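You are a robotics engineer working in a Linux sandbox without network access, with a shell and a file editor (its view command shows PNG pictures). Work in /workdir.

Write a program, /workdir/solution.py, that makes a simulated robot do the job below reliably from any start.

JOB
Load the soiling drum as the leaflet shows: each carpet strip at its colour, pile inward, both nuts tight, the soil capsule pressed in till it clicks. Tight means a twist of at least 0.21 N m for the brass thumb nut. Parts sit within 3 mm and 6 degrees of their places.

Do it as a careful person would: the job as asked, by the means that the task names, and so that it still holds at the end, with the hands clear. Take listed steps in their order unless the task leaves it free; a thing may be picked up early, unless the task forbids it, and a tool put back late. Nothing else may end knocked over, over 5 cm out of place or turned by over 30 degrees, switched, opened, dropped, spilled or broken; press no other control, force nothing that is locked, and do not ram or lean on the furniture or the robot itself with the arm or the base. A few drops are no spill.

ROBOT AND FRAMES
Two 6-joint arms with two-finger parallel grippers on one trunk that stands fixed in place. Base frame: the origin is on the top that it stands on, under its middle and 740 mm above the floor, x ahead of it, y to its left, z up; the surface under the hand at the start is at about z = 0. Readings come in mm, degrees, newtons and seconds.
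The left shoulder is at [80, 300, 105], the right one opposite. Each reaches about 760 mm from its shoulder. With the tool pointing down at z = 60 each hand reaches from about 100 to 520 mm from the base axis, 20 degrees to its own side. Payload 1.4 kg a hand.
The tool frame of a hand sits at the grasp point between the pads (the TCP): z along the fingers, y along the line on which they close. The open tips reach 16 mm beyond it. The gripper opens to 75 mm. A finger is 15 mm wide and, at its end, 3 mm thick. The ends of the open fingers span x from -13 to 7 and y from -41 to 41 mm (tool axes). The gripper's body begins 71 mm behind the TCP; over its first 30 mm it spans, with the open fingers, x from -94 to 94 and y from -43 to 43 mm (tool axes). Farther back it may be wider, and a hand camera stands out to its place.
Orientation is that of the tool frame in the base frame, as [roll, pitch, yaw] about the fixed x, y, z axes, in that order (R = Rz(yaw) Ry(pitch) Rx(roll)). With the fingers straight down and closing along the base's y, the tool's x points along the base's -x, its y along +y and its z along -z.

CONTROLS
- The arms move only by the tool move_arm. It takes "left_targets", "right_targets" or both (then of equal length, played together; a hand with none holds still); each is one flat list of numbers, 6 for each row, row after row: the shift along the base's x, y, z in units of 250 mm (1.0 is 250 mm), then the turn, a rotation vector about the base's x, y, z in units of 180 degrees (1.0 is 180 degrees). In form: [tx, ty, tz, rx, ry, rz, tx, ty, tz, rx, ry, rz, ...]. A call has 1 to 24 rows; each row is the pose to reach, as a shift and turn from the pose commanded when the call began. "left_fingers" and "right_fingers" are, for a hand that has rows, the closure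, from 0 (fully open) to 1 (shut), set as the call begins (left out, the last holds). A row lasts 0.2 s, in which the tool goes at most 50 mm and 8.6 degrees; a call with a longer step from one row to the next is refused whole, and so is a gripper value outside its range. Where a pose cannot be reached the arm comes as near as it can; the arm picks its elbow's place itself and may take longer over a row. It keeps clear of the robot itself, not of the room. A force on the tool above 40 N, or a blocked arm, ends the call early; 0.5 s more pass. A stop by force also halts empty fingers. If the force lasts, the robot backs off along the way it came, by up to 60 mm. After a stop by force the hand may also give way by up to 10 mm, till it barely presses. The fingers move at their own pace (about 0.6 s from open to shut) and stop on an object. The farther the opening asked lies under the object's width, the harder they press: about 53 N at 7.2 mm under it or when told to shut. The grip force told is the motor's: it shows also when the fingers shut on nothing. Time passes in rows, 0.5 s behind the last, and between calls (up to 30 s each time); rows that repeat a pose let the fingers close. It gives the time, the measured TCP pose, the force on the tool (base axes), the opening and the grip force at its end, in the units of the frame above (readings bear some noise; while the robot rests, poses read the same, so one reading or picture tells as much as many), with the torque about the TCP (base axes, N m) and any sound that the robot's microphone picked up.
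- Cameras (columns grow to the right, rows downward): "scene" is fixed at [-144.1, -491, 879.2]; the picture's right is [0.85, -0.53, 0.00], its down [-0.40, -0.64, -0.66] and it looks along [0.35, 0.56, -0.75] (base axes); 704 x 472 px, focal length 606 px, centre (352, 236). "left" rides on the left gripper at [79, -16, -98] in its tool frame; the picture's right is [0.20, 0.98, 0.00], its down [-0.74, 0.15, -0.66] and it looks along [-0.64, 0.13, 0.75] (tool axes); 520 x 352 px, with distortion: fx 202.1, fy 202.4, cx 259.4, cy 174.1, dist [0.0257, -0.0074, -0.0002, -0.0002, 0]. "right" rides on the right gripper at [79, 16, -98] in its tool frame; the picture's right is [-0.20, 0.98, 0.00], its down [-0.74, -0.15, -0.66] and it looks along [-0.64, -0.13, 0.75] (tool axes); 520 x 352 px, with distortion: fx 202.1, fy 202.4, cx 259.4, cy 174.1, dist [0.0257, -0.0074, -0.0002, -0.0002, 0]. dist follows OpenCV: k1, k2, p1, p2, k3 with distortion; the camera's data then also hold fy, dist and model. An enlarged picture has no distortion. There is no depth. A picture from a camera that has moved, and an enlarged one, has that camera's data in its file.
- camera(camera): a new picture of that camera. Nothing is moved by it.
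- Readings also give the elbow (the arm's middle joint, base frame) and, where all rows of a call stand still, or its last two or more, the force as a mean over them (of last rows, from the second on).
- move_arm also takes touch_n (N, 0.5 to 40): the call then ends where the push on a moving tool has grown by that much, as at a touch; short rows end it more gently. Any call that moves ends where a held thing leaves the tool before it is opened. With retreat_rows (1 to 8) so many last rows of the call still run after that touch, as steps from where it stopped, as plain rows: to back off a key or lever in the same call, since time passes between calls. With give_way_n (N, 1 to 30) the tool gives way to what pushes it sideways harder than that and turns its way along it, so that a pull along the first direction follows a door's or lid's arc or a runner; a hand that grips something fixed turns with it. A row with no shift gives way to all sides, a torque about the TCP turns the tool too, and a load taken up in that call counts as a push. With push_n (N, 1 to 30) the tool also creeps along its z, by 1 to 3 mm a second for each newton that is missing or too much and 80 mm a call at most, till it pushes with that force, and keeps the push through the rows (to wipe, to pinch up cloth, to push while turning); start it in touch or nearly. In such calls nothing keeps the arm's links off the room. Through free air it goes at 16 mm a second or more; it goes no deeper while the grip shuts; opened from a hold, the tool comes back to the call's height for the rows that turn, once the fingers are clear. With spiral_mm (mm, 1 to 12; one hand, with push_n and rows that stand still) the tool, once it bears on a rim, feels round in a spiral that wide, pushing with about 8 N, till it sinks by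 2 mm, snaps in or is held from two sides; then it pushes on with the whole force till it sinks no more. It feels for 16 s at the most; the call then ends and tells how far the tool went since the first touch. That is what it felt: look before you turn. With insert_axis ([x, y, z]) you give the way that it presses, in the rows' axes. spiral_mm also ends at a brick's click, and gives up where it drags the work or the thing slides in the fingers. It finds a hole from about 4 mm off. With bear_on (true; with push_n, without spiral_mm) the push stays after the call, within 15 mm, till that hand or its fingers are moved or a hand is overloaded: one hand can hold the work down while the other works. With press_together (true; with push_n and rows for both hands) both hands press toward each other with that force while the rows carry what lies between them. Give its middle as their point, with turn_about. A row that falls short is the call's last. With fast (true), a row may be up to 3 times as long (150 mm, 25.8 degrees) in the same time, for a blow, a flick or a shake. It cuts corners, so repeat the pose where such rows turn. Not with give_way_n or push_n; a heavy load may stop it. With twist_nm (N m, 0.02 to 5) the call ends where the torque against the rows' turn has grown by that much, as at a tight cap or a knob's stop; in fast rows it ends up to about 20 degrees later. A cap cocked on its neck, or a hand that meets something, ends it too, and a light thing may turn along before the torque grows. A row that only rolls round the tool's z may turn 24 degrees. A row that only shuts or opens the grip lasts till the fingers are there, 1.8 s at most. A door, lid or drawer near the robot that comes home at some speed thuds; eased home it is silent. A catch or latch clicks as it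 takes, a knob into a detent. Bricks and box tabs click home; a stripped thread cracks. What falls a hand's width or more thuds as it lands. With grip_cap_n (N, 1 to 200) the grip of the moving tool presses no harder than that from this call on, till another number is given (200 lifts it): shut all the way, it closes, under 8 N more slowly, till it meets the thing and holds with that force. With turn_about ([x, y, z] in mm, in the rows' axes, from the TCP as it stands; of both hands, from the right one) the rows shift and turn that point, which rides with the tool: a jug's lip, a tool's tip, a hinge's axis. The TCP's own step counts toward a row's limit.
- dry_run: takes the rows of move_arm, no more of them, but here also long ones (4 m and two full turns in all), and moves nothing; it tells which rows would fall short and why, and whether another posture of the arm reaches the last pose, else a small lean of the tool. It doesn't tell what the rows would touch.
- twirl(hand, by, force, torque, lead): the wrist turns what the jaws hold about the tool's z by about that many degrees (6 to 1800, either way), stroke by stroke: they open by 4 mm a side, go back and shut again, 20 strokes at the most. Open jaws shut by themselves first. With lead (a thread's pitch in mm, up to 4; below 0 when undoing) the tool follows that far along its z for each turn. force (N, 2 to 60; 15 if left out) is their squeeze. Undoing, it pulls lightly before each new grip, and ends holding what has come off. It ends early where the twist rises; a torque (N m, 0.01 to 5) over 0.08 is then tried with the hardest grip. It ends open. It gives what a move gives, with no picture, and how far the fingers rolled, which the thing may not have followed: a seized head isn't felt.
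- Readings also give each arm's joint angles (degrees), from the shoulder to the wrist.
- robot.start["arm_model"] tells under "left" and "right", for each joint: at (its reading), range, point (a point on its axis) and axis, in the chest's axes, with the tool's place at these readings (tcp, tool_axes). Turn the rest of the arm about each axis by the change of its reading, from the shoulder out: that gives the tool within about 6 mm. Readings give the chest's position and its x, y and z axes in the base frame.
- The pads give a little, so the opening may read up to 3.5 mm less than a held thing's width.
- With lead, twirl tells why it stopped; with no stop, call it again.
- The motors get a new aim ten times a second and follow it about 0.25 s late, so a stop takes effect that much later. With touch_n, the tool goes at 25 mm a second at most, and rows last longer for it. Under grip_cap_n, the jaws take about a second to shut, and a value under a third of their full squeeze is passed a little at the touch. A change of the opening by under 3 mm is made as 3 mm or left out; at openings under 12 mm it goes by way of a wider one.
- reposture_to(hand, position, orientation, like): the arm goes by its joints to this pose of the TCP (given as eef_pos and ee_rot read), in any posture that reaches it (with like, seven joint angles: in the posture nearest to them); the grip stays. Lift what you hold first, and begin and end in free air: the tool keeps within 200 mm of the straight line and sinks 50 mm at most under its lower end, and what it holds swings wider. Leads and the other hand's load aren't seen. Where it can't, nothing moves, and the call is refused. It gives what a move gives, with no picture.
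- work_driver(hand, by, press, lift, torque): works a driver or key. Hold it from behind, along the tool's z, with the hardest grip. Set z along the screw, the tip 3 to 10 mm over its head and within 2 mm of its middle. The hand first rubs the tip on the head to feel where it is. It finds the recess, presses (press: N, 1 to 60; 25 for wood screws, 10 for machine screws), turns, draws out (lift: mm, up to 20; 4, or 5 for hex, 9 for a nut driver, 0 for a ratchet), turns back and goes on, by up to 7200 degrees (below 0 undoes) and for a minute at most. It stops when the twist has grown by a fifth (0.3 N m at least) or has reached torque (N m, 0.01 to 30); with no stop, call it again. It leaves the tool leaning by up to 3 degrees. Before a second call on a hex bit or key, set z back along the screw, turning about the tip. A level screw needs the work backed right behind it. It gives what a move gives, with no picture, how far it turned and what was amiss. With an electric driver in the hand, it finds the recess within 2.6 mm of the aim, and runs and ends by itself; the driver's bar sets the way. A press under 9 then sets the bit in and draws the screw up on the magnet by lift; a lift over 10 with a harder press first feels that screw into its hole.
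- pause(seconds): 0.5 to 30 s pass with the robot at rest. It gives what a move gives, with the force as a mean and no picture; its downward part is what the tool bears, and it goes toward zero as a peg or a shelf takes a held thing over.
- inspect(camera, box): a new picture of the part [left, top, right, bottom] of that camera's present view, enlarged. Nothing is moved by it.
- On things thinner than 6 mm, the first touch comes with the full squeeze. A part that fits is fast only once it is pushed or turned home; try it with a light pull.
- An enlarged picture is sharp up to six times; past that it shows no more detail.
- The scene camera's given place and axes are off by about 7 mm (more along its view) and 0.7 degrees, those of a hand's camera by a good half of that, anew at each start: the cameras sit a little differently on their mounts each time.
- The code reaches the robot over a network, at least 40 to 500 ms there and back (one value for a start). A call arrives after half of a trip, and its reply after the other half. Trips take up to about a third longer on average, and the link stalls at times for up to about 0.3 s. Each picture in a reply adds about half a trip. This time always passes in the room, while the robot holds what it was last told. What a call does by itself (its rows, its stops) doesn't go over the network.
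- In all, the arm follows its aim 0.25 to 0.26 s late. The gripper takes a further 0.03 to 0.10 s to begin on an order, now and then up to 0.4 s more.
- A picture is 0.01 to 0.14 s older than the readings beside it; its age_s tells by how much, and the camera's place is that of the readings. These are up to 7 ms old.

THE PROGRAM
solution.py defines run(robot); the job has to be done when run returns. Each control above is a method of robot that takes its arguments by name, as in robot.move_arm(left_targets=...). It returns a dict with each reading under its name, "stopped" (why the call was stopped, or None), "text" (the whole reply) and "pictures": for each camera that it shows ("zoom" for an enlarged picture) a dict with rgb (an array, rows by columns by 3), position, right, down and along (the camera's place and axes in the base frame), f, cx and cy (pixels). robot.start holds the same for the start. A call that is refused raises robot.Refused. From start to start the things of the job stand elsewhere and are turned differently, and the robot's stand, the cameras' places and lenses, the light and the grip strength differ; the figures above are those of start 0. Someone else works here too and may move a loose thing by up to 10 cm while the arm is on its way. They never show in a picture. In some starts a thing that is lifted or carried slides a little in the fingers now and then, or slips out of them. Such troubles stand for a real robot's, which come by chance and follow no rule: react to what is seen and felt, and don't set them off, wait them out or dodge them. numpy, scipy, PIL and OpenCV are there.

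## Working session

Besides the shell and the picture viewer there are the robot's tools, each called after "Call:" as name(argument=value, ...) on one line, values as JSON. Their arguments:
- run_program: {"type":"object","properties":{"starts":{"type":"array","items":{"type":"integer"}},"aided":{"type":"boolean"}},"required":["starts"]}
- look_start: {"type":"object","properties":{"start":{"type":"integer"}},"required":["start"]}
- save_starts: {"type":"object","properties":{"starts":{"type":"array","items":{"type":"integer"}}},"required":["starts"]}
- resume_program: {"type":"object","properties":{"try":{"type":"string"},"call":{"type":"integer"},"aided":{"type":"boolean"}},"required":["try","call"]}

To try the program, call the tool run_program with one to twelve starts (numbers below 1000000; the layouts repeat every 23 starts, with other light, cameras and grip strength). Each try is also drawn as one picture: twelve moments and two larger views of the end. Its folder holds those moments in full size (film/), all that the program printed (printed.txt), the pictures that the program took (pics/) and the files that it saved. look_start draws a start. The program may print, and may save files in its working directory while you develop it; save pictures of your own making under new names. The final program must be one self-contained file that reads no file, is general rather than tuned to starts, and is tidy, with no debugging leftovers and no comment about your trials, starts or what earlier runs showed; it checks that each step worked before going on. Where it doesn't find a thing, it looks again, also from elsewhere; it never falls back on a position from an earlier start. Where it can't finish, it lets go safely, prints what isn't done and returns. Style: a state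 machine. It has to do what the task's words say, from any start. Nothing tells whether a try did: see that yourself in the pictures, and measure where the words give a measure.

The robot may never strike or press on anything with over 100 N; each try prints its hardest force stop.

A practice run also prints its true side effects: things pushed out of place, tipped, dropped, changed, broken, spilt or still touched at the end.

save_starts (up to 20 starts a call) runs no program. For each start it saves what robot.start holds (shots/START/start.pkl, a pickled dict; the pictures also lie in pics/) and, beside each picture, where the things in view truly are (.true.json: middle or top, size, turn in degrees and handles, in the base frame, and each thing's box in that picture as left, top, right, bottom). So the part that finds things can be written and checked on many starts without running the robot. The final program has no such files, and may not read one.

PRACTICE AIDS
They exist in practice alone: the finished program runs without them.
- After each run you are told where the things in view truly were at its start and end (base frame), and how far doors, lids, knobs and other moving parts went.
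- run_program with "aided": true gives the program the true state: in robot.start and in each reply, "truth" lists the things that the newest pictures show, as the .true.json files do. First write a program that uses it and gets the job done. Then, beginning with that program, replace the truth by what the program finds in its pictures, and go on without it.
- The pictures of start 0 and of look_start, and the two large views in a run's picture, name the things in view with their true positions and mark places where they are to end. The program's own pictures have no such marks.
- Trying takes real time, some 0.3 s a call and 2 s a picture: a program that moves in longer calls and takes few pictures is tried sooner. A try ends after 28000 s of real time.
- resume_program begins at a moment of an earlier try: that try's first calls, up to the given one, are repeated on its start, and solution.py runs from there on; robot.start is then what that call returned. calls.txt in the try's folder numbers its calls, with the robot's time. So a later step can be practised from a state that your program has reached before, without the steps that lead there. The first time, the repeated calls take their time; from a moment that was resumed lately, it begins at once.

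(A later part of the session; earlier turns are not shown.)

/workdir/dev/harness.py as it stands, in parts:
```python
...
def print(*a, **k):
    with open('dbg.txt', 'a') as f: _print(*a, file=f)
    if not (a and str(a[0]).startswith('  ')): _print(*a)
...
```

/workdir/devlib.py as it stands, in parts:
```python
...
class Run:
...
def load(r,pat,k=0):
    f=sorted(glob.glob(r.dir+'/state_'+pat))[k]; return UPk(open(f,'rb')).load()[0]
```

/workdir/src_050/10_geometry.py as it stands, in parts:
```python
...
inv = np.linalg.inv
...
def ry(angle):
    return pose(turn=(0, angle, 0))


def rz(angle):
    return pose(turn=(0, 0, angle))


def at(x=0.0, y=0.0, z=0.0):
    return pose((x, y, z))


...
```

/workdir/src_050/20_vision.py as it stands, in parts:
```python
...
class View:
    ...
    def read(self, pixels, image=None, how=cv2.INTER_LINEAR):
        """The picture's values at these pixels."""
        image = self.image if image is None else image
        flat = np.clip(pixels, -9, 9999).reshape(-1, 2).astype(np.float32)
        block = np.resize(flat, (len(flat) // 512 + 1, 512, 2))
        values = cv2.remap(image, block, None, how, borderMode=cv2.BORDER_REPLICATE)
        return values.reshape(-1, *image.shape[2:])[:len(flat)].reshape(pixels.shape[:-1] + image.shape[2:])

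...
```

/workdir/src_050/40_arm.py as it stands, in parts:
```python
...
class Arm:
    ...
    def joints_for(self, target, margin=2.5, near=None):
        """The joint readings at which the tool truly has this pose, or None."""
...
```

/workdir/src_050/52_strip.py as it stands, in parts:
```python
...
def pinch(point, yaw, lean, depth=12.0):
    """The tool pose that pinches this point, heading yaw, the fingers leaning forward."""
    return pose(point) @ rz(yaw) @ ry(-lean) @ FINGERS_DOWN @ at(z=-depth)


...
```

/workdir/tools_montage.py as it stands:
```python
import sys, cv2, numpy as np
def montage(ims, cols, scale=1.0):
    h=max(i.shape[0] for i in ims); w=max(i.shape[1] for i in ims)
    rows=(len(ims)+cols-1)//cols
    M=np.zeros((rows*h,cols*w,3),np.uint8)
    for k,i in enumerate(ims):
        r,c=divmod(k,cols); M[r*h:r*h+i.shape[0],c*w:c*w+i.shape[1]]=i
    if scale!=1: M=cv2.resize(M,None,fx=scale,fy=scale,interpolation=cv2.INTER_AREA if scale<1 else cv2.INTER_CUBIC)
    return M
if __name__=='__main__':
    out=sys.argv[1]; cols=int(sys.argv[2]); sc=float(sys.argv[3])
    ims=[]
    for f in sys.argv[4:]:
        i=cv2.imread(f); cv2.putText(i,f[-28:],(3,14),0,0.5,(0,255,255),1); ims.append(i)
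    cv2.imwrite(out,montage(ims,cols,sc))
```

```bash
cd /workdir && cat src/20_vision.py; sed -n 1,125p src_050/30_things.py
```

```text
# ---------------------------------------------------------------- pictures and outlines
# An outline is an array of edge samples in a thing's own frame. Each row holds a point, the
# edge's direction, a direction to its inner side, and the colour that grows toward that side.

ANY = (0, 0, 0)
RED = (1, -1, 0)
YELLOW = (0.5, 0.5, -1)
WARM = (1, 0, -1)
TAN = (0.15, 0, -0.85)
GREEN = (-1, 1, 0)
BLUE = (-0.8, -0.2, 0.4)
DARK = (-0.33, -0.33, -0.33)
PALE = (0.33, 0.33, 0.33)
GLARE = 245


def samples(points, along, inward, colour):
    return np.hstack(np.broadcast_arrays(*[np.atleast_2d(np.asarray(a, float))
                                           for a in (points, along, inward, colour)]))


def placed(T, outline):
    R = T[:3, :3].T
    return samples(apply(T, outline[:, :3]), outline[:, 3:6] @ R, outline[:, 6:9] @ R, outline[:, 9:])


def line(a, b, inward, colour, count):
    a, b = np.array(a, float), np.array(b, float)
    return samples(np.linspace(a, b, count), unit(b - a), inward, colour)


def spokes(count):
    return np.array([heading(a) for a in (np.arange(count) + 0.5) * 360 / count])


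def circle(radius, z, colour, count, hollow=False):
    out = spokes(count)
    return samples(out * radius + UP * z, np.cross(UP, out), out if hollow else -out, colour)


def cylinder(eye, radius, bottom, top, colour, count, hollow=False, sides=0):
    """The silhouette of an upright cylinder, or of a bore, from an eye above it."""
    out = spokes(count)
    facing = (out @ eye > radius) != hollow
    rim = circle(radius, top, colour, count, hollow)
    rim[facing, 2] = bottom
    parts = [rim]
    if sides and norm(eye[:2]) > 2 * radius:
        for way in (-1, 1):
            n = heading(bearing(eye) + way * np.degrees(np.arccos(radius / norm(eye[:2]))))
            parts.append(line(n * radius + UP * (bottom + 2), n * radius + UP * (top - 2), -n, colour, sides))
    return np.vstack(parts)


def ball(eye, middle, radius, colour, count):
    ray = unit(eye - middle)
    a = unit(np.cross(ray, (0.1, 1, 0)))
    out = spokes(count)[:, :2] @ np.array([a, np.cross(ray, a)])
    sine = radius / norm(eye - middle)
    return samples(middle + radius * (out * np.sqrt(1 - sine ** 2) + ray * sine), np.cross(ray, out), -out, colour)


class View:
    """A picture with the pose of its camera."""

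    def __init__(self, picture, T=None):
        self.image = picture["rgb"].astype(np.float32)
        self.size = np.array(self.image.shape[1::-1])
        self.f = np.array([picture["f"], picture.get("fy", picture["f"])])
        self.centre = np.array([picture["cx"], picture["cy"]]) - 0.5
        self.dist = np.array(picture.get("dist", np.zeros(5)), float)
        if T is None:
            axes = np.array([picture["right"], picture["down"], picture["along"]]).T
            T = pose(picture["position"], turn_of(axes))
        self.T = T

    @property
    def eye(self):
        return self.T[:3, 3]

    def tints(self, shade=0.0):
        """The same view with only this share of its light and shade."""
        view = copy.copy(self)
        smooth = cv2.GaussianBlur(self.image, (0, 0), 0.8)
        view.image = shade * self.image + (1 - shade) * 300 * smooth / (smooth.sum(-1, keepdims=True) + 30)
        return view

    def project(self, points):
        local = (np.asarray(points, float) - self.eye) @ self.T[:3, :3]
        xy = local[..., :2] / np.maximum(local[..., 2:], 1.0)
        r2 = np.minimum((xy ** 2).sum(-1, keepdims=True), 3.5)
        return xy * (1 + self.dist[0] * r2 + self.dist[1] * r2 ** 2) * self.f + self.centre

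    def rays(self, pixels):
        xy = (np.atleast_2d(pixels) - self.centre) / self.f
        r2 = (xy ** 2).sum(-1, keepdims=True)
        xy = xy / (1 + self.dist[0] * r2 + self.dist[1] * r2 ** 2)
        return np.c_[xy, np.ones(len(xy))] @ self.T[:3, :3].T

    def on_level(self, pixels, z):
        """Where the rays through these pixels meet the height z."""
        rays = self.rays(pixels)
        return self.eye + rays * ((z - self.eye[2]) / np.minimum(rays[:, 2], -1e-3))[:, None]

    def scale(self, point):
        """Pixels to the millimetre at this point."""
        return self.f[0] / max((np.asarray(point) - self.eye) @ self.T[:3, 2], 1.0)

    def inside(self, pixels, margin=3):
        return ((pixels >= margin) & (pixels <= self.size - 1 - margin)).all(-1)

    def read(self, pixels, image=None, how=cv2.INTER_LINEAR):
        """The picture's values at these pixels."""
        image = self.image if image is None else image
        flat = np.clip(pixels, -9, 9999).reshape(-1, 2).astype(np.float32)
        block = np.resize(flat, (len(flat) // 512 + 1, 512, 2))
        values = cv2.remap(image, block, None, how, borderMode=cv2.BORDER_REPLICATE)
        return values.reshape(-1, *image.shape[2:])[:len(flat)].reshape(pixels.shape[:-1] + image.shape[2:])

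    def normals(self, outline):
        """Pixels and inward picture normals of an outline in world axes."""
        pixels = self.project(outline[:, :3])
        along = unit(self.project(outline[:, :3] + 0.1 * outline[:, 3:6]) - pixels)
        normal = along[:, ::-1] * (1, -1)
        inward = self.project(outline[:, :3] + 0.1 * outline[:, 6:9]) - pixels
        return pixels, normal * np.where((normal * inward).sum(1) < 0, -1, 1)[:, None]

    def edges(self, outline, reach, contrast):
        """The best edge within reach pixels of each sample: seen, found, its pixel, its normal."""
        pixels, normal = self.normals(outline)
        steps = span(reach + 1.5, 0.5)
        across = pixels[:, None] + normal[:, None] * steps[None, :, None]
        along = (normal[:, ::-1] * (1, -1))[:, None]
        profile = np.mean([self.read(across + along * k, how=cv2.INTER_CUBIC) for k in (-1.5, -0.5, 0.5, 1.5)], 0)
        rise = strength(profile[:, 4:] - profile[:, :-4], outline[:, None, 9:])
        steps = steps[2:-2]
        peak = (rise[:, 1:-1] >= rise[:, :-2]) & (rise[:, 1:-1] >= rise[:, 2:]) & (rise[:, 1:-1] > contrast)
        merit = np.where(peak, np.sqrt(np.abs(rise[:, 1:-1])) / (1 + (steps[1:-1] / reach) ** 2), 0)
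        best = merit.argmax(1) + 1
        before, top, after = (rise[np.arange(len(best)), best + k] for k in (-1, 0, 1))
        offset = steps[best] + 0.25 * (before - after) / np.minimum(before - 2 * top + after, -1e-6)
        seen = self.inside(pixels) & (profile.min((1, 2)) < GLARE)
        return seen, seen & peak.any(1), pixels + normal * offset[:, None], normal


def strength(change, colour):
    return np.where(colour.any(-1), (change * colour).sum(-1), norm(change, axis=-1) * 0.6)


def search(view, shape, poses, step):
    """The one of these poses at which the shape's outline lies best on the picture's edges."""
    poses = np.array(poses)
    middle = poses[len(poses) // 2]
    outline = shape(apply(inv(middle), view.eye))
    blur = max(0.8, 0.5 * step * view.scale(middle[:3, 3]))
    smooth = cv2.GaussianBlur(view.image, (0, 0), blur)
    slope_x = cv2.Sobel(smooth, cv2.CV_32F, 1, 0, scale=blur * 2.5 / 8)
    slope_y = cv2.Sobel(smooth, cv2.CV_32F, 0, 1, scale=blur * 2.5 / 8)
    scores = []
    for batch in np.array_split(poses, len(poses) // 500 + 1):
        def pixels_of(points):
            return view.project(points @ batch[:, :3, :3].transpose(0, 2, 1) + batch[:, None, :3, 3])
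        pixels = pixels_of(outline[:, :3])
        normal = unit(pixels_of(outline[:, :3] + outline[:, 3:6]) - pixels)[..., ::-1] * (1, -1)
        inward = pixels_of(outline[:, :3] + 0.1 * outline[:, 6:9]) - pixels
        normal *= np.sign((normal * inward).sum(-1, keepdims=True))
        change = view.read(pixels, slope_x) * normal[..., :1] + view.read(pixels, slope_y) * normal[..., 1:]
        scores.append((np.tanh(strength(change, outline[:, 9:]) / 30) * view.inside(pixels)).mean(1))
    return poses[np.concatenate(scores).argmax()]


def around(T, step, x=0, y=0, z=0, yaws=(0,), rolls=(0,), pitches=(0,)):
    """Poses on a grid round T, in its own axes."""
    steps = grid(span(x, step), span(y, step), span(z, step), rolls, pitches, yaws)
    poses = np.tile(np.eye(4), (len(steps), 1, 1))
    poses[:, :3, :3] = Rotation.from_euler("xyz", steps[:, 3:], degrees=True).as_matrix()
    poses[:, :3, 3] = steps[:, :3]
    return T @ poses


class Fit:
    """A pose fitted to the edges in one or more pictures, held to a guess by its spread."""

    def __init__(self, sights, guess, spread, reaches=(2.0, 1.0, 0.5), start=None, contrast=8):
        self.T = guess if start is None else start
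        firmness = 1 / np.array(spread, float) ** 2
        for reach in reaches:
            matches = [self._match(view, shape, reach, contrast) for view, shape in sights]
            for _ in range(4):
                rows, errors, widths = (np.concatenate(a) for a in zip(*[self._errors(*m[1:]) for m in matches]))
                weights = 1 / (1 + (errors / widths) ** 2) ** 2
                off = inv(guess) @ self.T
                information = (rows.T * weights) @ rows + np.diag(firmness)
                pull = (rows.T * weights) @ errors + firmness * np.r_[off[:3, 3], turn_of(off)]
                step = -np.linalg.solve(information, pull)
                self.T = self.T @ pose(step[:3], step[3:])
        self.hits = int((np.abs(errors) < 1.5 * widths).sum())
        self.share = self.hits / max(sum(m[0] for m in matches), 1)

    def _match(self, view, shape, reach, contrast):
        outline = shape(apply(inv(self.T), view.eye))
        reach = max(1.5, reach * view.scale(apply(self.T, outline[:, :3].mean(0))))
        seen, found, pixels, normals = view.edges(placed(self.T, outline), reach, contrast)
        return seen.sum(), view, outline[found, :3], pixels[found], normals[found], 0.2 + reach / 4

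    def _errors(self, view, points, pixels, normals, width):
        def error(shift):
            return ((view.project(apply(self.T, points + shift)) - pixels) * normals).sum(1)
        errors = error(0)
        slope = np.stack([(error(0.01 * axis) - errors) / 0.01 for axis in np.eye(3)], 1)
        return np.c_[slope, np.radians(np.cross(points, slope))], errors, np.full(len(errors), width)
# ---------------------------------------------------------------- the parts' shapes

FLANGE_Z, FLANGE_R, MARK_R = 78.0, 98.0, 85.6
FLOOR_Z, SLOT_R, GUIDE_Z, COLLAR_R, COLLAR_Z = 6.0, 55.3, 77.0, 65.7, 81.5
STUD_R, STUD_TOP = 86.5, 122.0
STRIP_LENGTH, RACK_Z = 86.0, 91.0
TUMBLER_Z, CORE_R, BALL_R = 19.3, 16.0, 9.1
BALLS = np.array([UP * TUMBLER_Z + 14.5 * heading(60 * k) + UP * 10.25 * (-1) ** k for k in range(6)])
RING_INNER, RING_OUTER, RING_HEIGHT = 69.5, 79.0, 16.0
LID_R, LID_TOP, KNOB_R, KNOB_TOP = 97.8, 8.5, 18.0, 33.2
LID_Z = FLANGE_Z + RING_HEIGHT
NUT_R, KNURL_Z, NUT_HEIGHT = 14.0, 7.8, 20.0
HEAD_R, HEAD_HEIGHT, SHANK_R, CAPSULE_LENGTH, HOLDER_Z = 13.15, 20.0, 8.9, 60.0, 64.0
RACK = {colour: [at(x, y, RACK_Z) for x in (46, 0, -46)] for colour, y in (("cream", 90), ("red", 0))}


def finger_shape(opening):
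    def shape(eye):
        parts = []
        for way in (-1, 1):
            def point(thickness, z):
                return 6, way * (opening / 2 + thickness), z
            parts += [line(point(3.4, 12), point(7.1, -9), (0, -way, 0), DARK, 14),
                      line(point(8.5, -14), point(12.6, -24), (0, -way, 0), DARK, 8),
                      line(point(1.5, 15.6), point(2.1, 15.6), -UP, DARK, 4)]
        return np.vstack(parts)
    return shape


def drum_outline():
    """The flange's rim and marks, the collar, the walls' and guides' tops. The x axis points at a cream mark."""
    parts = [circle(FLANGE_R, FLANGE_Z, ANY, 72), circle(COLLAR_R, COLLAR_Z, PALE, 48, hollow=True)]
    for k in range(6):
        colour = RED if k % 2 else YELLOW
        edges = [line((61.6, -15, 0), (61.6, 15, 0), (-1, 0, 0), BLUE, 6)]
        for way in (-1, 1):
            edges += [line((MARK_R + 5 * way, -14.5, 0), (MARK_R + 5 * way, 14.5, 0), (-way, 0, 0), colour, 10),
                      line((MARK_R - 3, 17 * way, 0), (MARK_R + 3, 17 * way, 0), (0, -way, 0), colour, 4),
                      line((50.2, 23 * way, -1.5), (50.2, 26.5 * way, -1.5), (1, 0, 0), PALE, 2),
                      line((54.5, 29.6 * way, 0), (56.3, 29.6 * way, 0), (0, -way, 0), PALE, 2)]
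        parts.append(placed(rz(60 * k) @ at(z=FLANGE_Z), np.vstack(edges)))
    return np.vstack(parts)


DRUM_OUTLINE = drum_outline()


def drum_shape(eye):
    return DRUM_OUTLINE


def ringed_drum_shape(eye):
    """The drum, less what the seal ring hides."""
    points = DRUM_OUTLINE[:, :3]
    shares = np.linspace(0, RING_HEIGHT, 5)[:, None, None] / (eye[2] - FLANGE_Z)
    return DRUM_OUTLINE[norm((points + shares * (eye - points))[..., :2], axis=-1).min(0) > RING_OUTER + 2]


def stud_shape(eye):
    stud = cylinder(eye, 3.0, FLANGE_Z + 6, STUD_TOP - 1, ANY, 8, sides=10)
    return stud[stud[:, 2] > FLANGE_Z + 6]


def stud_tip_shape(eye):
    """What stands out of the lid."""
    stud = cylinder(eye, 2.9, LID_Z + LID_TOP, STUD_TOP - 1.1, ANY, 16, sides=8)
    return np.vstack([stud[stud[:, 2] > LID_Z + LID_TOP], circle(1.95, STUD_TOP, ANY, 12)])


def studs_shape(eye):
    return np.vstack([placed(at(0, y), stud_shape(eye - (0, y, 0))) for y in (-STUD_R, STUD_R)])


def strip_edge_shape(eye):
    """A strip seen edge on. Its origin is the middle of the backing's top, x points the way the pile faces."""
    near = np.sign(eye[1])
    parts = [line((-1, 25 * near, -STRIP_LENGTH), (1, 25 * near, -STRIP_LENGTH), UP, WARM, 10),
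             line((3, 19 * near, 3 - STRIP_LENGTH), (7, 19 * near, 3 - STRIP_LENGTH), UP, WARM, 3),
             line((3, -19.5 * near, -2.5), (7, -19.5 * near, -2.5), -UP, WARM, 4),
             line((-1.5, 23 * near, 0), (-1.5, 9 * near, 0), (1, 0, 0), WARM, 5)]
    for x in (-1.5, 1.5):
        parts.append(line((x, 25 * near, 1 - STRIP_LENGTH), (x, 25 * near, -3), (-x, 0, 0), WARM, 14))
    if eye[0] > 0:
        parts.append(line((-1, -25 * near, 0), (1, -25 * near, 0), -UP, WARM, 6))
    else:
        parts += [line((-1.5, 22 * near, -STRIP_LENGTH), (-1.5, -22 * near, -STRIP_LENGTH), (1, 0, 0), WARM, 8),
                  line((9, 19 * near, 6 - STRIP_LENGTH), (9, 19 * near, -6), (-1, 0, 0), WARM, 8)]
    return np.vstack(parts)


def strip_top_shape(eye):
    parts = []
    for way in (-1, 1):
        parts.append(line((-1, 25 * way, 0), (1, 25 * way, 0), (0, -way, 0), WARM, 4))
    z = 0 if eye[0] > 0 else FLANGE_Z - FLOOR_Z - STRIP_LENGTH
    return np.vstack(parts + [line((-1.5, -20, z), (-1.5, 20, z), (1, 0, 0), WARM, 10)])


def strip_face_shape(eye):
    """The upper part of a strip, seen from before or behind."""
    far = -1.5 * np.sign(eye[0])
    parts = [line((far, -23, 0), (far, 23, 0), (-far, 0, 0), WARM, 12)]
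    for way in (-1, 1):
        x = far if eye[1] * way > 25 else -far
        parts.append(line((x, 25 * way, -2), (x, 25 * way, -30), (0, -way, 0), TAN, 8))
    return np.vstack(parts)


def flat_strip_shape(eye):
    """The rim of a strip that lies on a face. The origin is the backing's middle, x runs along it."""
    parts = []
    for angle, out, half in ((0, 43, 21), (90, 25, 39), (180, 43, 21), (270, 25, 39)):
        z = -1.5 if eye @ heading(angle) > out else 1.5
        parts.append(placed(rz(angle), line((out, -half, z), (out, half, z), (-1, 0, 0), WARM, half // 3)))
    return np.vstack(parts)


def shows_pile(view, T):
    """Whether the flat strip at T shows its speckled pile rather than its smooth back."""
    patch = view.read(view.project(apply(T, grid(span(24, 2), span(10, 2), (5,)))), view.image.mean(-1))
    return np.abs(np.diff(patch)).mean() > 0.05 * patch.mean()


def pile_colour(view, T):
    """The colour of the pile of the strip at T, or None."""
```

```bash
cd /workdir && sed -n 196,292p src_050/30_things.py; cat v/flat.py; cat dev/dropstrip.py
```

```text
def lid_shape(eye):
    return np.vstack([lid_body_shape(eye), holes_shape(eye)])


def nut_shape(eye):
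    knurl = cylinder(eye, NUT_R, KNURL_Z, NUT_HEIGHT - 0.2, YELLOW, 60)
    return np.vstack([knurl, circle(3.3, NUT_HEIGHT - 0.9, ANY, 16), circle(4.2, NUT_HEIGHT, ANY, 16)])


def head_shape(eye):
    """The capsule's green head. The origin is the middle of its top."""
    return cylinder(eye, HEAD_R, 1.4 - HEAD_HEIGHT, -0.8, GREEN, 48, sides=3)


def capsule_shape(eye):
    shank = cylinder(eye, SHANK_R, 1.5 - CAPSULE_LENGTH, -HEAD_HEIGHT, ANY, 24, sides=10)
    return np.vstack([head_shape(eye), shank[shank[:, 2] < -32]])


# ---------------------------------------------------------------- finding things by colour

HUES = {"red": (-22, 11), "orange": (8, 29), "yellow": (29, 68), "green": (85, 170)}


def colour_mask(view, name, saturation=0.42, value=45):
    hsv = cv2.cvtColor(cv2.GaussianBlur(view.image, (0, 0), 0.8), cv2.COLOR_RGB2HSV)
    low, high = HUES[name]
    return ((hsv[..., 0] - low) % 360 < high - low) & (hsv[..., 1] > saturation) & (hsv[..., 2] > value)


def dark_mask(view):
    grey = cv2.GaussianBlur(view.image, (0, 0), 0.8).max(-1)
    return grey < 0.55 * np.median(grey[:len(grey) // 2])


def warm_mask(view):
    """What is much warmer in tint than the top."""
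    red, _, blue = cv2.GaussianBlur(view.image, (0, 0), 1.2).transpose(2, 0, 1)
    warmth = (red - blue) / (red + blue + 20)
    return warmth > np.percentile(warmth[:len(warmth) // 2], 15) + 0.21


def merged(mask, pixels):
    return cv2.morphologyEx(mask.astype(np.uint8), cv2.MORPH_CLOSE, np.ones((pixels, pixels), np.uint8))


def blobs(view, mask, z, least, most):
    """The mask's patches as points at the height z, those with a face between least and most mm2."""
    count, labels, stats, middles = cv2.connectedComponentsWithStats(mask.astype(np.uint8))
    found = []
    for i in range(1, count):
        middle = view.on_level(middles[i], z)[0]
        face = stats[i, cv2.CC_STAT_AREA] / view.scale(middle) ** 2
        if least < face < most and stats[i, cv2.CC_STAT_AREA] > 8 and on_bench(middle):
            found.append(view.on_level(np.argwhere(labels == i)[:, ::-1], z))
    return found


def is_bare(view, point, radius):
    """Whether the view shows nothing but the plain top round this point."""
    pixels = view.project(point + np.vstack([spokes(36) * r for r in np.arange(2, radius, 4)]))
    detail = cv2.GaussianBlur(view.image, (0, 0), 1.5) - cv2.GaussianBlur(view.image, (0, 0), 5)
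    return view.inside(pixels).all() and np.abs(view.read(pixels, detail)).max() < 9


def on_bench(point):
    """Whether a point lies in the part of the top that the arms can work on."""
    return -40 < point[0] < 600 and min(norm(point[:2] - (60, 300)), norm(point[:2] - (60, -300))) < 600


def find_drum(view):
    """Each red patch may be a mark; the drum is where rim and marks then fit."""
    fits = []
    for patch in blobs(view, colour_mask(view, "red"), FLANGE_Z, 90, 600):
        middle = patch.mean(0)
        across = bearing(np.linalg.eigh(np.cov(patch[:, :2].T))[1][:, 0])
        for yaw in (across, across + 180):
            poses = [pose(view.eye + (middle - view.eye) * (1 + further)) @ rz(yaw + turn)
                     @ pose(turn=(roll, pitch, 0)) @ at(MARK_R, 0, -FLANGE_Z)
                     for further, turn, roll, pitch in grid(span(0.18, 0.03), span(12, 3), span(3, 3), span(6, 3))]
            start = search(view, drum_shape, poses, 4.0)
            fits.append(Fit([(view, drum_shape)], start, (20, 20, 20, 3, 3, 5), (6, 4, 3, 1.5, 1)))
    fits = [fit for fit in fits if fit.share > 0.5 and fit.hits > 100 and tilt_of(fit.T) < 10]
    return max(fits, key=lambda fit: fit.hits).T if fits else None


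def find_rack(view):
    """The largest red patch is the row of red strips."""
    patches = blobs(view, colour_mask(view, "red", value=25), RACK_Z - 20, 700, 9000)
    if not patches:
        return None
    middle = max(patches, key=len).mean(0)
    coarse = search(view, rack_shape, around(at(*middle[:2]), 5, 55, 55, 0, span(178, 5)), 5)
    fine = search(view, rack_shape, around(coarse, 2, 10, 6, 8, span(4, 2)), 2)
    fit = Fit([(view, rack_shape)], fine, (10, 10, 5, 1, 1, 3), (4, 3, 2))
    dbg('rack', P6(coarse), P6(fit.T), fit.hits, fit.share)
    return fit.T if fit.share > 0.55 and fit.hits > 50 else None
from devlib import *
import re,time
ims=[]
def spots(view,standing):
    mask=warm_mask(view).astype(np.uint8)
    for T in standing:
        cv2.fillConvexPoly(mask,cv2.convexHull(view.project(apply(T,grid((-5,13),(-28,28),(-70,3)))).astype(np.int32)),0)
    mask=cv2.morphologyEx(mask,cv2.MORPH_OPEN,np.ones((11,11),np.uint8))
    return middles(blobs(view,mask,20,700,7000))
def fit(view,guess,reach):
    view=view.tints(0.2)
    ray=unit(view.eye-guess[:3,3])
    poses=np.concatenate([around(at(*(ray*k/ray[2]))@guess,5,reach,reach,0,np.arange(-90,90,9),(0,),(-25,0,25)) for k in (-14,0,12)])
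    c=search(view,flat_strip_shape,poses,5)
    f=search(view,flat_strip_shape,around(c,2.5,5,5,10,span(6,3),span(10,10),span(14,7)),2.5)
    return Fit([(view,flat_strip_shape)],f,(5,5,8,8,8,5),(4,2.5,1.5,1),contrast=5)
for s in (421,423,424,428,429,430,431):
    r=Run('050_start%d'%s)
    L=[l for l in open(r.dir+'/dbg.txt') if 'VIEW' in l]
    for i in range(0,len(L),4):
      j=load(r,'*dropped*',i//4); M=at(295,110)@inv(j.bench.drum)
      for k in (1,):
        n=int(re.search(r'\[(\d+)',L[i+k])[1]); v=r.view(n)
        tr=[t for t in r.log if t[0]=='call' and t[1]==n][0][4]['truth']
        st=[inv(M)@at(*o['centre'][:2],91)@rz(180) for o in tr if 'strip' in o['name'] and o['tilt']<4 and o['centre'][1]>250]
        print(s,n,[(o['centre'],o['yaw'],o['tilt']) for o in tr if 'strip' in o['name'] and o['tilt']>4])
        im=draw(v,sc=2)
        for p in spots(v,st):
            if norm(p[:2]-j.bench.drum[:2,3])<FLANGE_R: continue
            t0=time.time(); f=fit(v,at(*p),25); T=M@f.T
            patch = v.read(v.project(apply(f.T, grid(span(24, 2), span(10, 2), (5,)))), v.image.mean(-1))
            print('    spot',apply(M,p).round(),'->',T[:3,3].round(),round(bearing(T[:3,0])),round(tilt_of(T)),f.hits,round(f.share,2),'speck',round(np.abs(np.diff(patch)).mean()/patch.mean(),3),round(time.time()-t0,1))
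            show(v,flat_strip_shape,f.T,im=im,col=(0,255,0) if f.share>0.6 else (255,0,0))
        ims.append(im[:352,320:840])
sheet(ims[1:],4,(390,264))
def main(job):
    import random
    rnd=random.Random(int(abs(job.bench.reply['left_eef_pos'][2]*100+job.bench.reply['right_eef_pos'][2]*1000)))
    todo={'cream strip %d'%rnd.randint(1,3),'red strip %d'%rnd.randint(1,3)}
    while job.state!='end':
        if job.state=='place' and job.part.name in todo:
            p=job.part; arm=p.arm; todo.remove(p.name); b=job.bench
            u=rnd.random()
            if u<0.45:
                h=rnd.uniform(0,50); share=-h
                arm.lift(h); arm.load_width=0
                arm.glide(arm.raised(arm.tool,arm.tool[2,3]+40),20,left_fingers=0.7)
            else:
                arm.rise(185); arm.travel(arm.raised(arm.tool,p.carry_z))
                q=arm.joints_for(p.over(STUD_TOP+10),0.0); share=rnd.uniform(0,0.6)
                path=list(np.linspace(arm.q,q,11)[1:]); k=int(share*10)
                if k: arm.follow(path[:k])
                arm.load_width=0
                arm.follow(path[k:k+3],left_fingers=0.7)
            arm.grip(0); arm.rise(222); p.held=None
            arm.grip(75)
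            for st in ((35,260,200,10),(5,260,200,10),(-20,260,200,10),(20,180,190,16)):
                arm.travel(arm.eased(arm.station(*st))); arm.look()
                dbg('VIEW',[(t['name'][:5],np.round(t['centre']).tolist(),round(t['yaw']),round(t['tilt'])) for t in _D['truth'] if 'strip' in t['name'] and (abs(t['centre'][2]-48.5)>1.5 or t['tilt']>4)])
            print('DROP',p.name,round(share,2))
            snap(job,'dropped')
            job.parts.pop(0); job.state='find'
            if not todo: job.parts=[]; job.state='stop'
        job.step()
```

```bash
cd /workdir && sed -n 124,150p src_050/30_things.py; rm -f v/a.png; python3 -c "exec(open('v/flat.py').read())" | cut -c1-150
```

```text
def pile_colour(view, T):
    """The colour of the pile of the strip at T, or None."""
    red, green, blue = np.median(view.read(view.project(apply(T, grid((3, 5, 7), span(16, 2), (-2,))))), 0)
    if red < 1.25 * blue:
        return None
    return "red" if red - green > 1.8 * (green - blue) else "cream"


def rack_outline():
    """The six strips' backings and the red piles. The rack's x axis points the way the piles face."""
    parts = []
    for colour, places in RACK.items():
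        for T in places:
            edges = [line((-1.5, -22, 0), (-1.5, 22, 0), -UP, ANY, 6)]
            for way in (-1, 1):
                edges.append(line((0, 25 * way, -3), (0, 25 * way, -36), (0, -way, 0), TAN, 4))
                if colour == "red":
                    edges.append(line((5, 20 * way, -5), (5, 20 * way, -30), (0, -way, 0), RED, 2))
            parts.append(placed(T, np.vstack(edges)))
    return np.vstack(parts)


RACK_OUTLINE = rack_outline()


def rack_shape(eye):
    return RACK_OUTLINE
421 90 [([339.0, 286.0, 61.0], -90.0, 33)]Traceback (most recent call last):
  File "<string>", line 1, in <module>
    exec(open('v/flat.py').read())
    ~~~~^^^^^^^^^^^^^^^^^^^^^^^^^^
  File "<string>", line 28, in <module>
  File "<string>", line 5, in spots
NameError: name 'warm_mask' is not defined. Did you mean: 'dark_mask'?
```

View /workdir/v/a.png

```text
The path /workdir/v/a.png does not exist. Please provide a valid path.
```

```bash
cd /workdir && cp src_050/30_things.py src/30_things.py; rm -f v/a.png; python3 -c "exec(open('v/flat.py').read())" | cut -c1-150
```

```text
421 90 [([339.0, 286.0, 61.0], -90.0, 33)]
    spot [311. 536.  20.] -> [330. 555.  36.] 4 39 5 0.12 speck 0.143 0.7
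    spot [348. 287.  20.] -> [331. 276.  15.] -1 14 26 0.65 speck 0.173 0.7
423 88 [([335.0, 320.0, 58.0], -134.0, 55)]
    spot [332. 540.  20.] -> [357. 553.  44.] 45 18 13 0.34 speck 0.145 0.7
    spot [327. 400.  20.] -> [324. 425.  -1.] 81 25 20 0.5 speck 0.166 0.7
    spot [344. 326.  20.] -> [316. 304.  25.] -90 9 21 0.54 speck 0.204 0.7
423 162 [([331.0, 308.0, 33.0], -154.0, 90), ([400.0, 375.0, 33.0], -90.0, 90)]
    spot [335. 313.  20.] -> [332. 308.  37.] -64 2 34 0.85 speck 0.011 0.6
    spot [330. 540.  20.] -> [359. 552.  42.] 43 17 11 0.29 speck 0.141 0.7
    spot [401. 379.  20.] -> [412. 381.  16.] -1 1 39 0.98 speck 0.08 0.7
    spot [326. 398.  20.] -> [322. 422.  -1.] 80 27 17 0.42 speck 0.179 0.7
424 114 [([353.0, 286.0, 33.0], -90.0, 90)]
    spot [358. 291.  20.] -> [354. 287.  29.] -1 9 36 0.9 speck 0.066 0.7
    spot [306. 484.  20.] -> [338. 466.  -1.] -88 42 22 0.55 speck 0.023 0.7
    spot [375. 574.  20.] -> [411. 584.   5.] 48 32 22 0.55 speck 0.044 0.7
    spot [442. 514.  20.] -> [446. 556.   2.] 62 33 22 0.55 speck 0.045 0.7
424 136 [([353.0, 286.0, 33.0], -90.0, 90), ([381.0, 313.0, 42.0], -42.0, 81)]
    spot [377. 305.  20.] -> [388. 316.  39.] 47 13 21 0.52 speck 0.008 0.7
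    spot [307. 492.  20.] -> [329. 475.   4.] 87 41 22 0.55 speck 0.025 0.6
    spot [363. 573.  20.] -> [399. 584.  10.] 52 32 22 0.55 speck 0.053 0.7
428 91 [([398.0, 285.0, 33.0], -90.0, 90)]
    spot [304. 515.  20.] -> [307. 484.  10.] 87 17 9 0.22 speck 0.029 0.7
    spot [397. 286.  20.] -> [403. 287.  24.] 0 5 35 0.88 speck 0.041 0.7
428 166 [([398.0, 285.0, 33.0], -90.0, 90), ([399.0, 375.0, 33.0], -90.0, 90)]
    spot [308. 516.  20.] -> [321. 530.  43.] -7 39 7 0.18 speck 0.132 0.6
    spot [400. 377.  20.] -> [411. 379.  16.] 0 0 39 0.98 speck 0.043 0.6
    spot [400. 286.  20.] -> [402. 284.  24.] 0 6 35 0.88 speck 0.045 0.6
429 63 [([433.0, 281.0, 24.0], -90.0, 62)]
    spot [333. 564.  20.] -> [343. 547.  -4.] 84 15 9 0.22 speck 0.028 0.7
429 166 [([400.0, 374.0, 33.0], -92.0, 90), ([433.0, 281.0, 24.0], -90.0, 62)]
    spot [402. 378.  20.] -> [412. 378.  18.] -2 1 37 0.92 speck 0.036 0.7
    spot [332. 559.  20.] -> [343. 540.  -6.] 84 17 8 0.2 speck 0.03 0.7
430 63 [([449.0, 285.0, 20.0], -90.0, 112)]
    spot [446. 283.  20.] -> [459. 287.  12.] 0 17 37 0.92 speck 0.046 0.6
430 167 [([343.0, 230.0, 8.0], -90.0, 90), ([449.0, 285.0, 20.0], -90.0, 112)]
    spot [335. 232.  20.] -> [344. 231.  10.] -1 7 35 0.88 speck 0.05 0.7
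    spot [435. 282.  20.] -> [444. 287.  17.] 0 26 33 0.82 speck 0.049 0.7
    spot [434. 582.  20.] -> [456. 580.  32.] -89 38 17 0.42 speck 0.025 0.6
431 62 [([424.0, 231.0, 8.0], -52.0, 90)]
    spot [415. 231.  20.] -> [425. 232.  12.] 37 7 37 0.92 speck 0.016 0.6
    spot [396. 509.  20.] -> [425. 492.   0.] 76 36 22 0.55 speck 0.027 0.7
431 161 [([361.0, 339.0, 33.0], -118.0, 90), ([424.0, 231.0, 8.0], -52.0, 90)]
    spot [366. 343.  20.] -> [362. 339.  36.] -28 0 31 0.78 speck 0.021 0.6
    spot [414. 230.  20.] -> [426. 230.  10.] 38 7 38 0.95 speck 0.016 0.7
    spot [328. 394.  20.] -> [341. 400.  25.] 59 41 19 0.48 speck 0.178 0.7
    spot [394. 504.  20.] -> [424. 486.   0.] 79 35 28 0.7 speck 0.034 0.7
```

View /workdir/v/a.png

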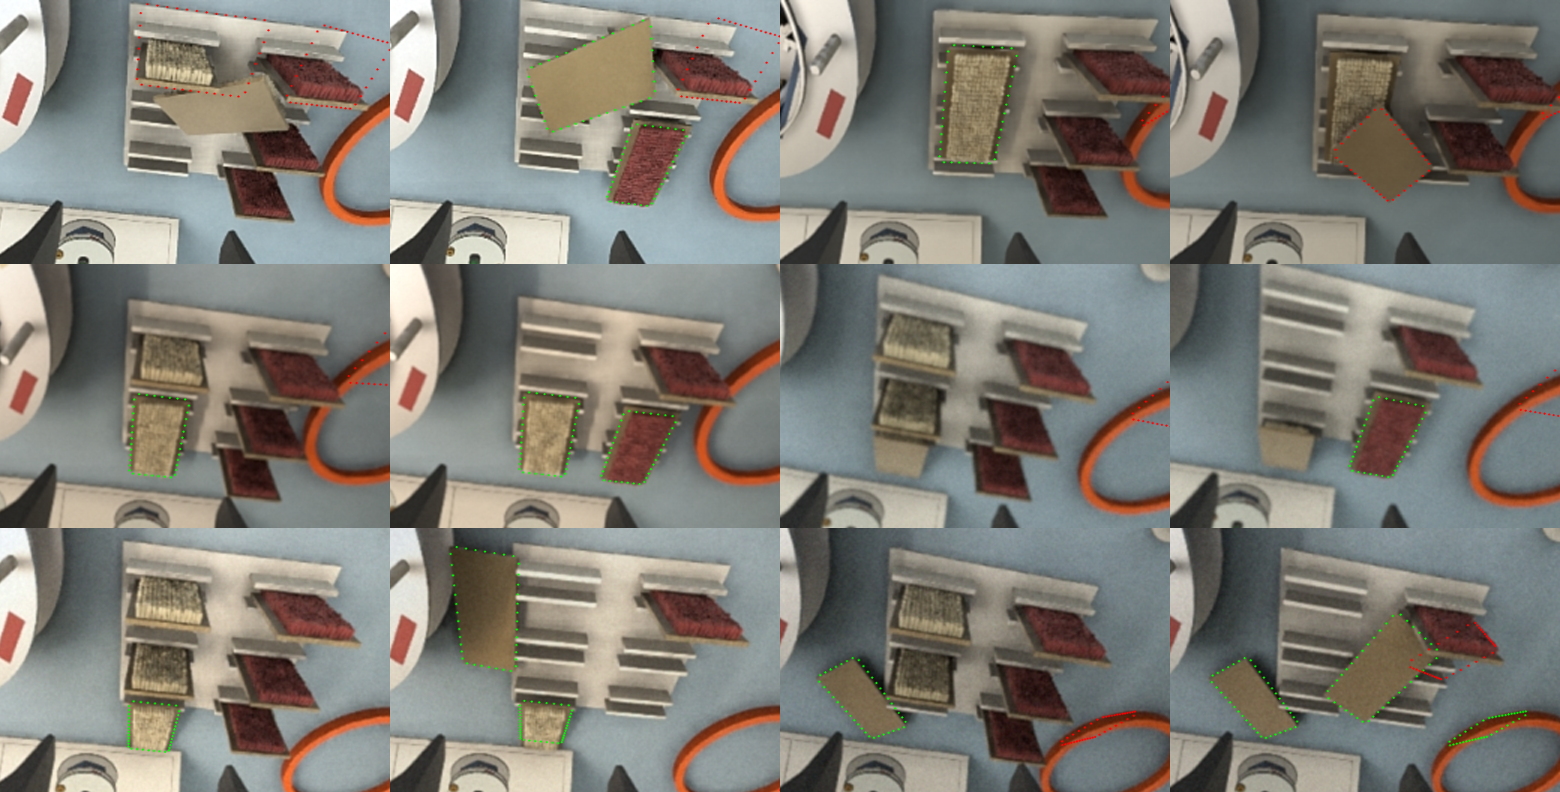

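```bash
cd /workdir && cat > v/ho.py <<'E'
from devlib import *
r=Run('050_start428'); j=load(r,'*dropped*',0); b=j.bench; L,R=b.left,b.right
print(L.foot,R.foot,b.drum[:3,3],np.mean([a.foot-a.root for a in (L,R)],0))
grasp=pinch((-12,0,0),0,8)
for x in (90,110,130):
  for z in (120,):
   for dy in (0,):
    for yaw in (0,10,20):
      for lean in (66,73,80):
        m=(L.foot+R.foot)/2+(x,dy,z)
        T=pinch(m,90+yaw,lean,0); q=R.joints_for(T,0)
        out=[]
        for up in (0,1):
          S=T@inv(grasp)@at(43)@ry(90)@rz(180*up)
          for way in (-1,1):
            G=S@pinch((4,0,-8),90*way,15)
            for P in (G,S@at(z=45)@inv(S)@G):
              ql=L.joints_for(P,0)
              out.append(None if ql is None else ql[3:].round().astype(int).tolist())
        print(x,z,yaw,lean,None if q is None else q.round(),out[:4])
E
python3 -c "exec(open('v/ho.py').read())"
```

```text
[ 46.31 304.97   0.  ] [  32.13 -288.55    0.  ] [291.67 119.06   0.  ] [-20.68   8.31   0.  ]
90 120 0 66 [ 58. -32. 152.   5.  59. -14.] [[51, 88, 68], [62, 86, 64], [65, 60, -117], None]
90 120 0 73 [ 56. -34. 159.  -7.  56. -11.] [[59, 92, 69], [69, 91, 66], [71, 64, -115], None]
90 120 0 80 [ 54. -34. 166. -22.  53.  -7.] [[66, 96, 70], [76, 95, 68], [78, 68, -113], None]
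90 120 10 66 [ 52. -27. 148.   9.  46. -23.] [[53, 98, 82], [64, 97, 81], [59, 67, -100], [70, 66, -102]]
90 120 10 73 [ 50. -29. 155.  -4.  41. -18.] [[61, 100, 83], [71, 99, 81], [66, 69, -99], [77, 69, -101]]
90 120 10 80 [ 48. -28. 162. -21.  37. -12.] [[69, 101, 83], [79, 101, 82], [74, 71, -99], [84, 71, -100]]
90 120 20 66 [ 49. -21. 142.  17.  35. -35.] [[57, 107, 98], [68, 108, 99], [54, 77, -84], [65, 77, -84]]
90 120 20 73 [ 46. -22. 149.   4.  29. -30.] [[65, 106, 97], [75, 106, 98], [62, 76, -85], [72, 76, -84]]
90 120 20 80 [ 44. -21. 157. -16.  24. -20.] [[72, 105, 97], [83, 105, 97], [70, 75, -85], [80, 75, -85]]
110 120 0 66 [ 53. -29. 150.   5.  55. -16.] [[50, 85, 64], [61, 82, 60], None, None]
110 120 0 73 [ 51. -30. 157.  -8.  51. -13.] [[58, 90, 65], [68, 88, 62], None, None]
110 120 0 80 [ 49. -30. 164. -24.  48.  -8.] [[65, 94, 66], [75, 94, 64], [79, 67, -118], None]
110 120 10 66 [ 48. -23. 146.  10.  42. -26.] [[52, 95, 77], [62, 93, 75], [60, 65, -106], [71, 63, -109]]
110 120 10 73 [ 46. -25. 153.  -4.  37. -21.] [[60, 97, 78], [70, 96, 76], [67, 67, -105], [78, 67, -107]]
110 120 10 80 [ 43. -24. 160. -22.  33. -14.] [[68, 99, 78], [78, 99, 77], [75, 70, -104], [85, 69, -105]]
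110 120 20 66 [ 45. -17. 139.  20.  32. -40.] [[55, 104, 92], [66, 104, 92], [55, 73, -89], [66, 73, -90]]
110 120 20 73 [ 42. -18. 146.   7.  26. -34.] [[63, 104, 92], [73, 104, 92], [63, 73, -90], [73, 73, -90]]
110 120 20 80 [ 40. -17. 153. -13.  21. -24.] [[71, 104, 92], [81, 104, 92], [71, 73, -90], [81, 73, -90]]
130 120 0 66 [ 48. -25. 148.   5.  51. -19.] [[49, 82, 60], [60, 80, 56], None, None]
130 120 0 73 [ 46. -26. 155.  -9.  47. -15.] [[57, 88, 61], [67, 86, 58], None, None]
130 120 0 80 [ 44. -25. 162. -25.  44.  -9.] [[65, 93, 62], [75, 92, 60], None, None]
130 120 10 66 [ 44. -20. 143.  11.  39. -30.] [[50, 92, 73], [61, 90, 70], [61, 62, -111], [73, 61, -115]]
130 120 10 73 [ 42. -20. 150.  -3.  34. -24.] [[58, 95, 73], [68, 94, 72], [68, 66, -110], [79, 65, -112]]
130 120 10 80 [ 40. -19. 157. -22.  30. -16.] [[66, 98, 74], [76, 97, 73], [76, 69, -108], [86, 68, -110]]
130 120 20 66 [ 42. -13. 135.  23.  30. -44.] [[53, 101, 87], [63, 101, 86], [55, 70, -95], [66, 70, -96]]
130 120 20 73 [ 39. -13. 142.  10.  24. -38.] [[61, 102, 87], [71, 102, 87], [63, 71, -94], [74, 71, -95]]
130 120 20 80 [ 37. -13. 149. -10.  18. -27.] [[69, 102, 87], [79, 102, 87], [72, 72, -94], [82, 72, -95]]
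```

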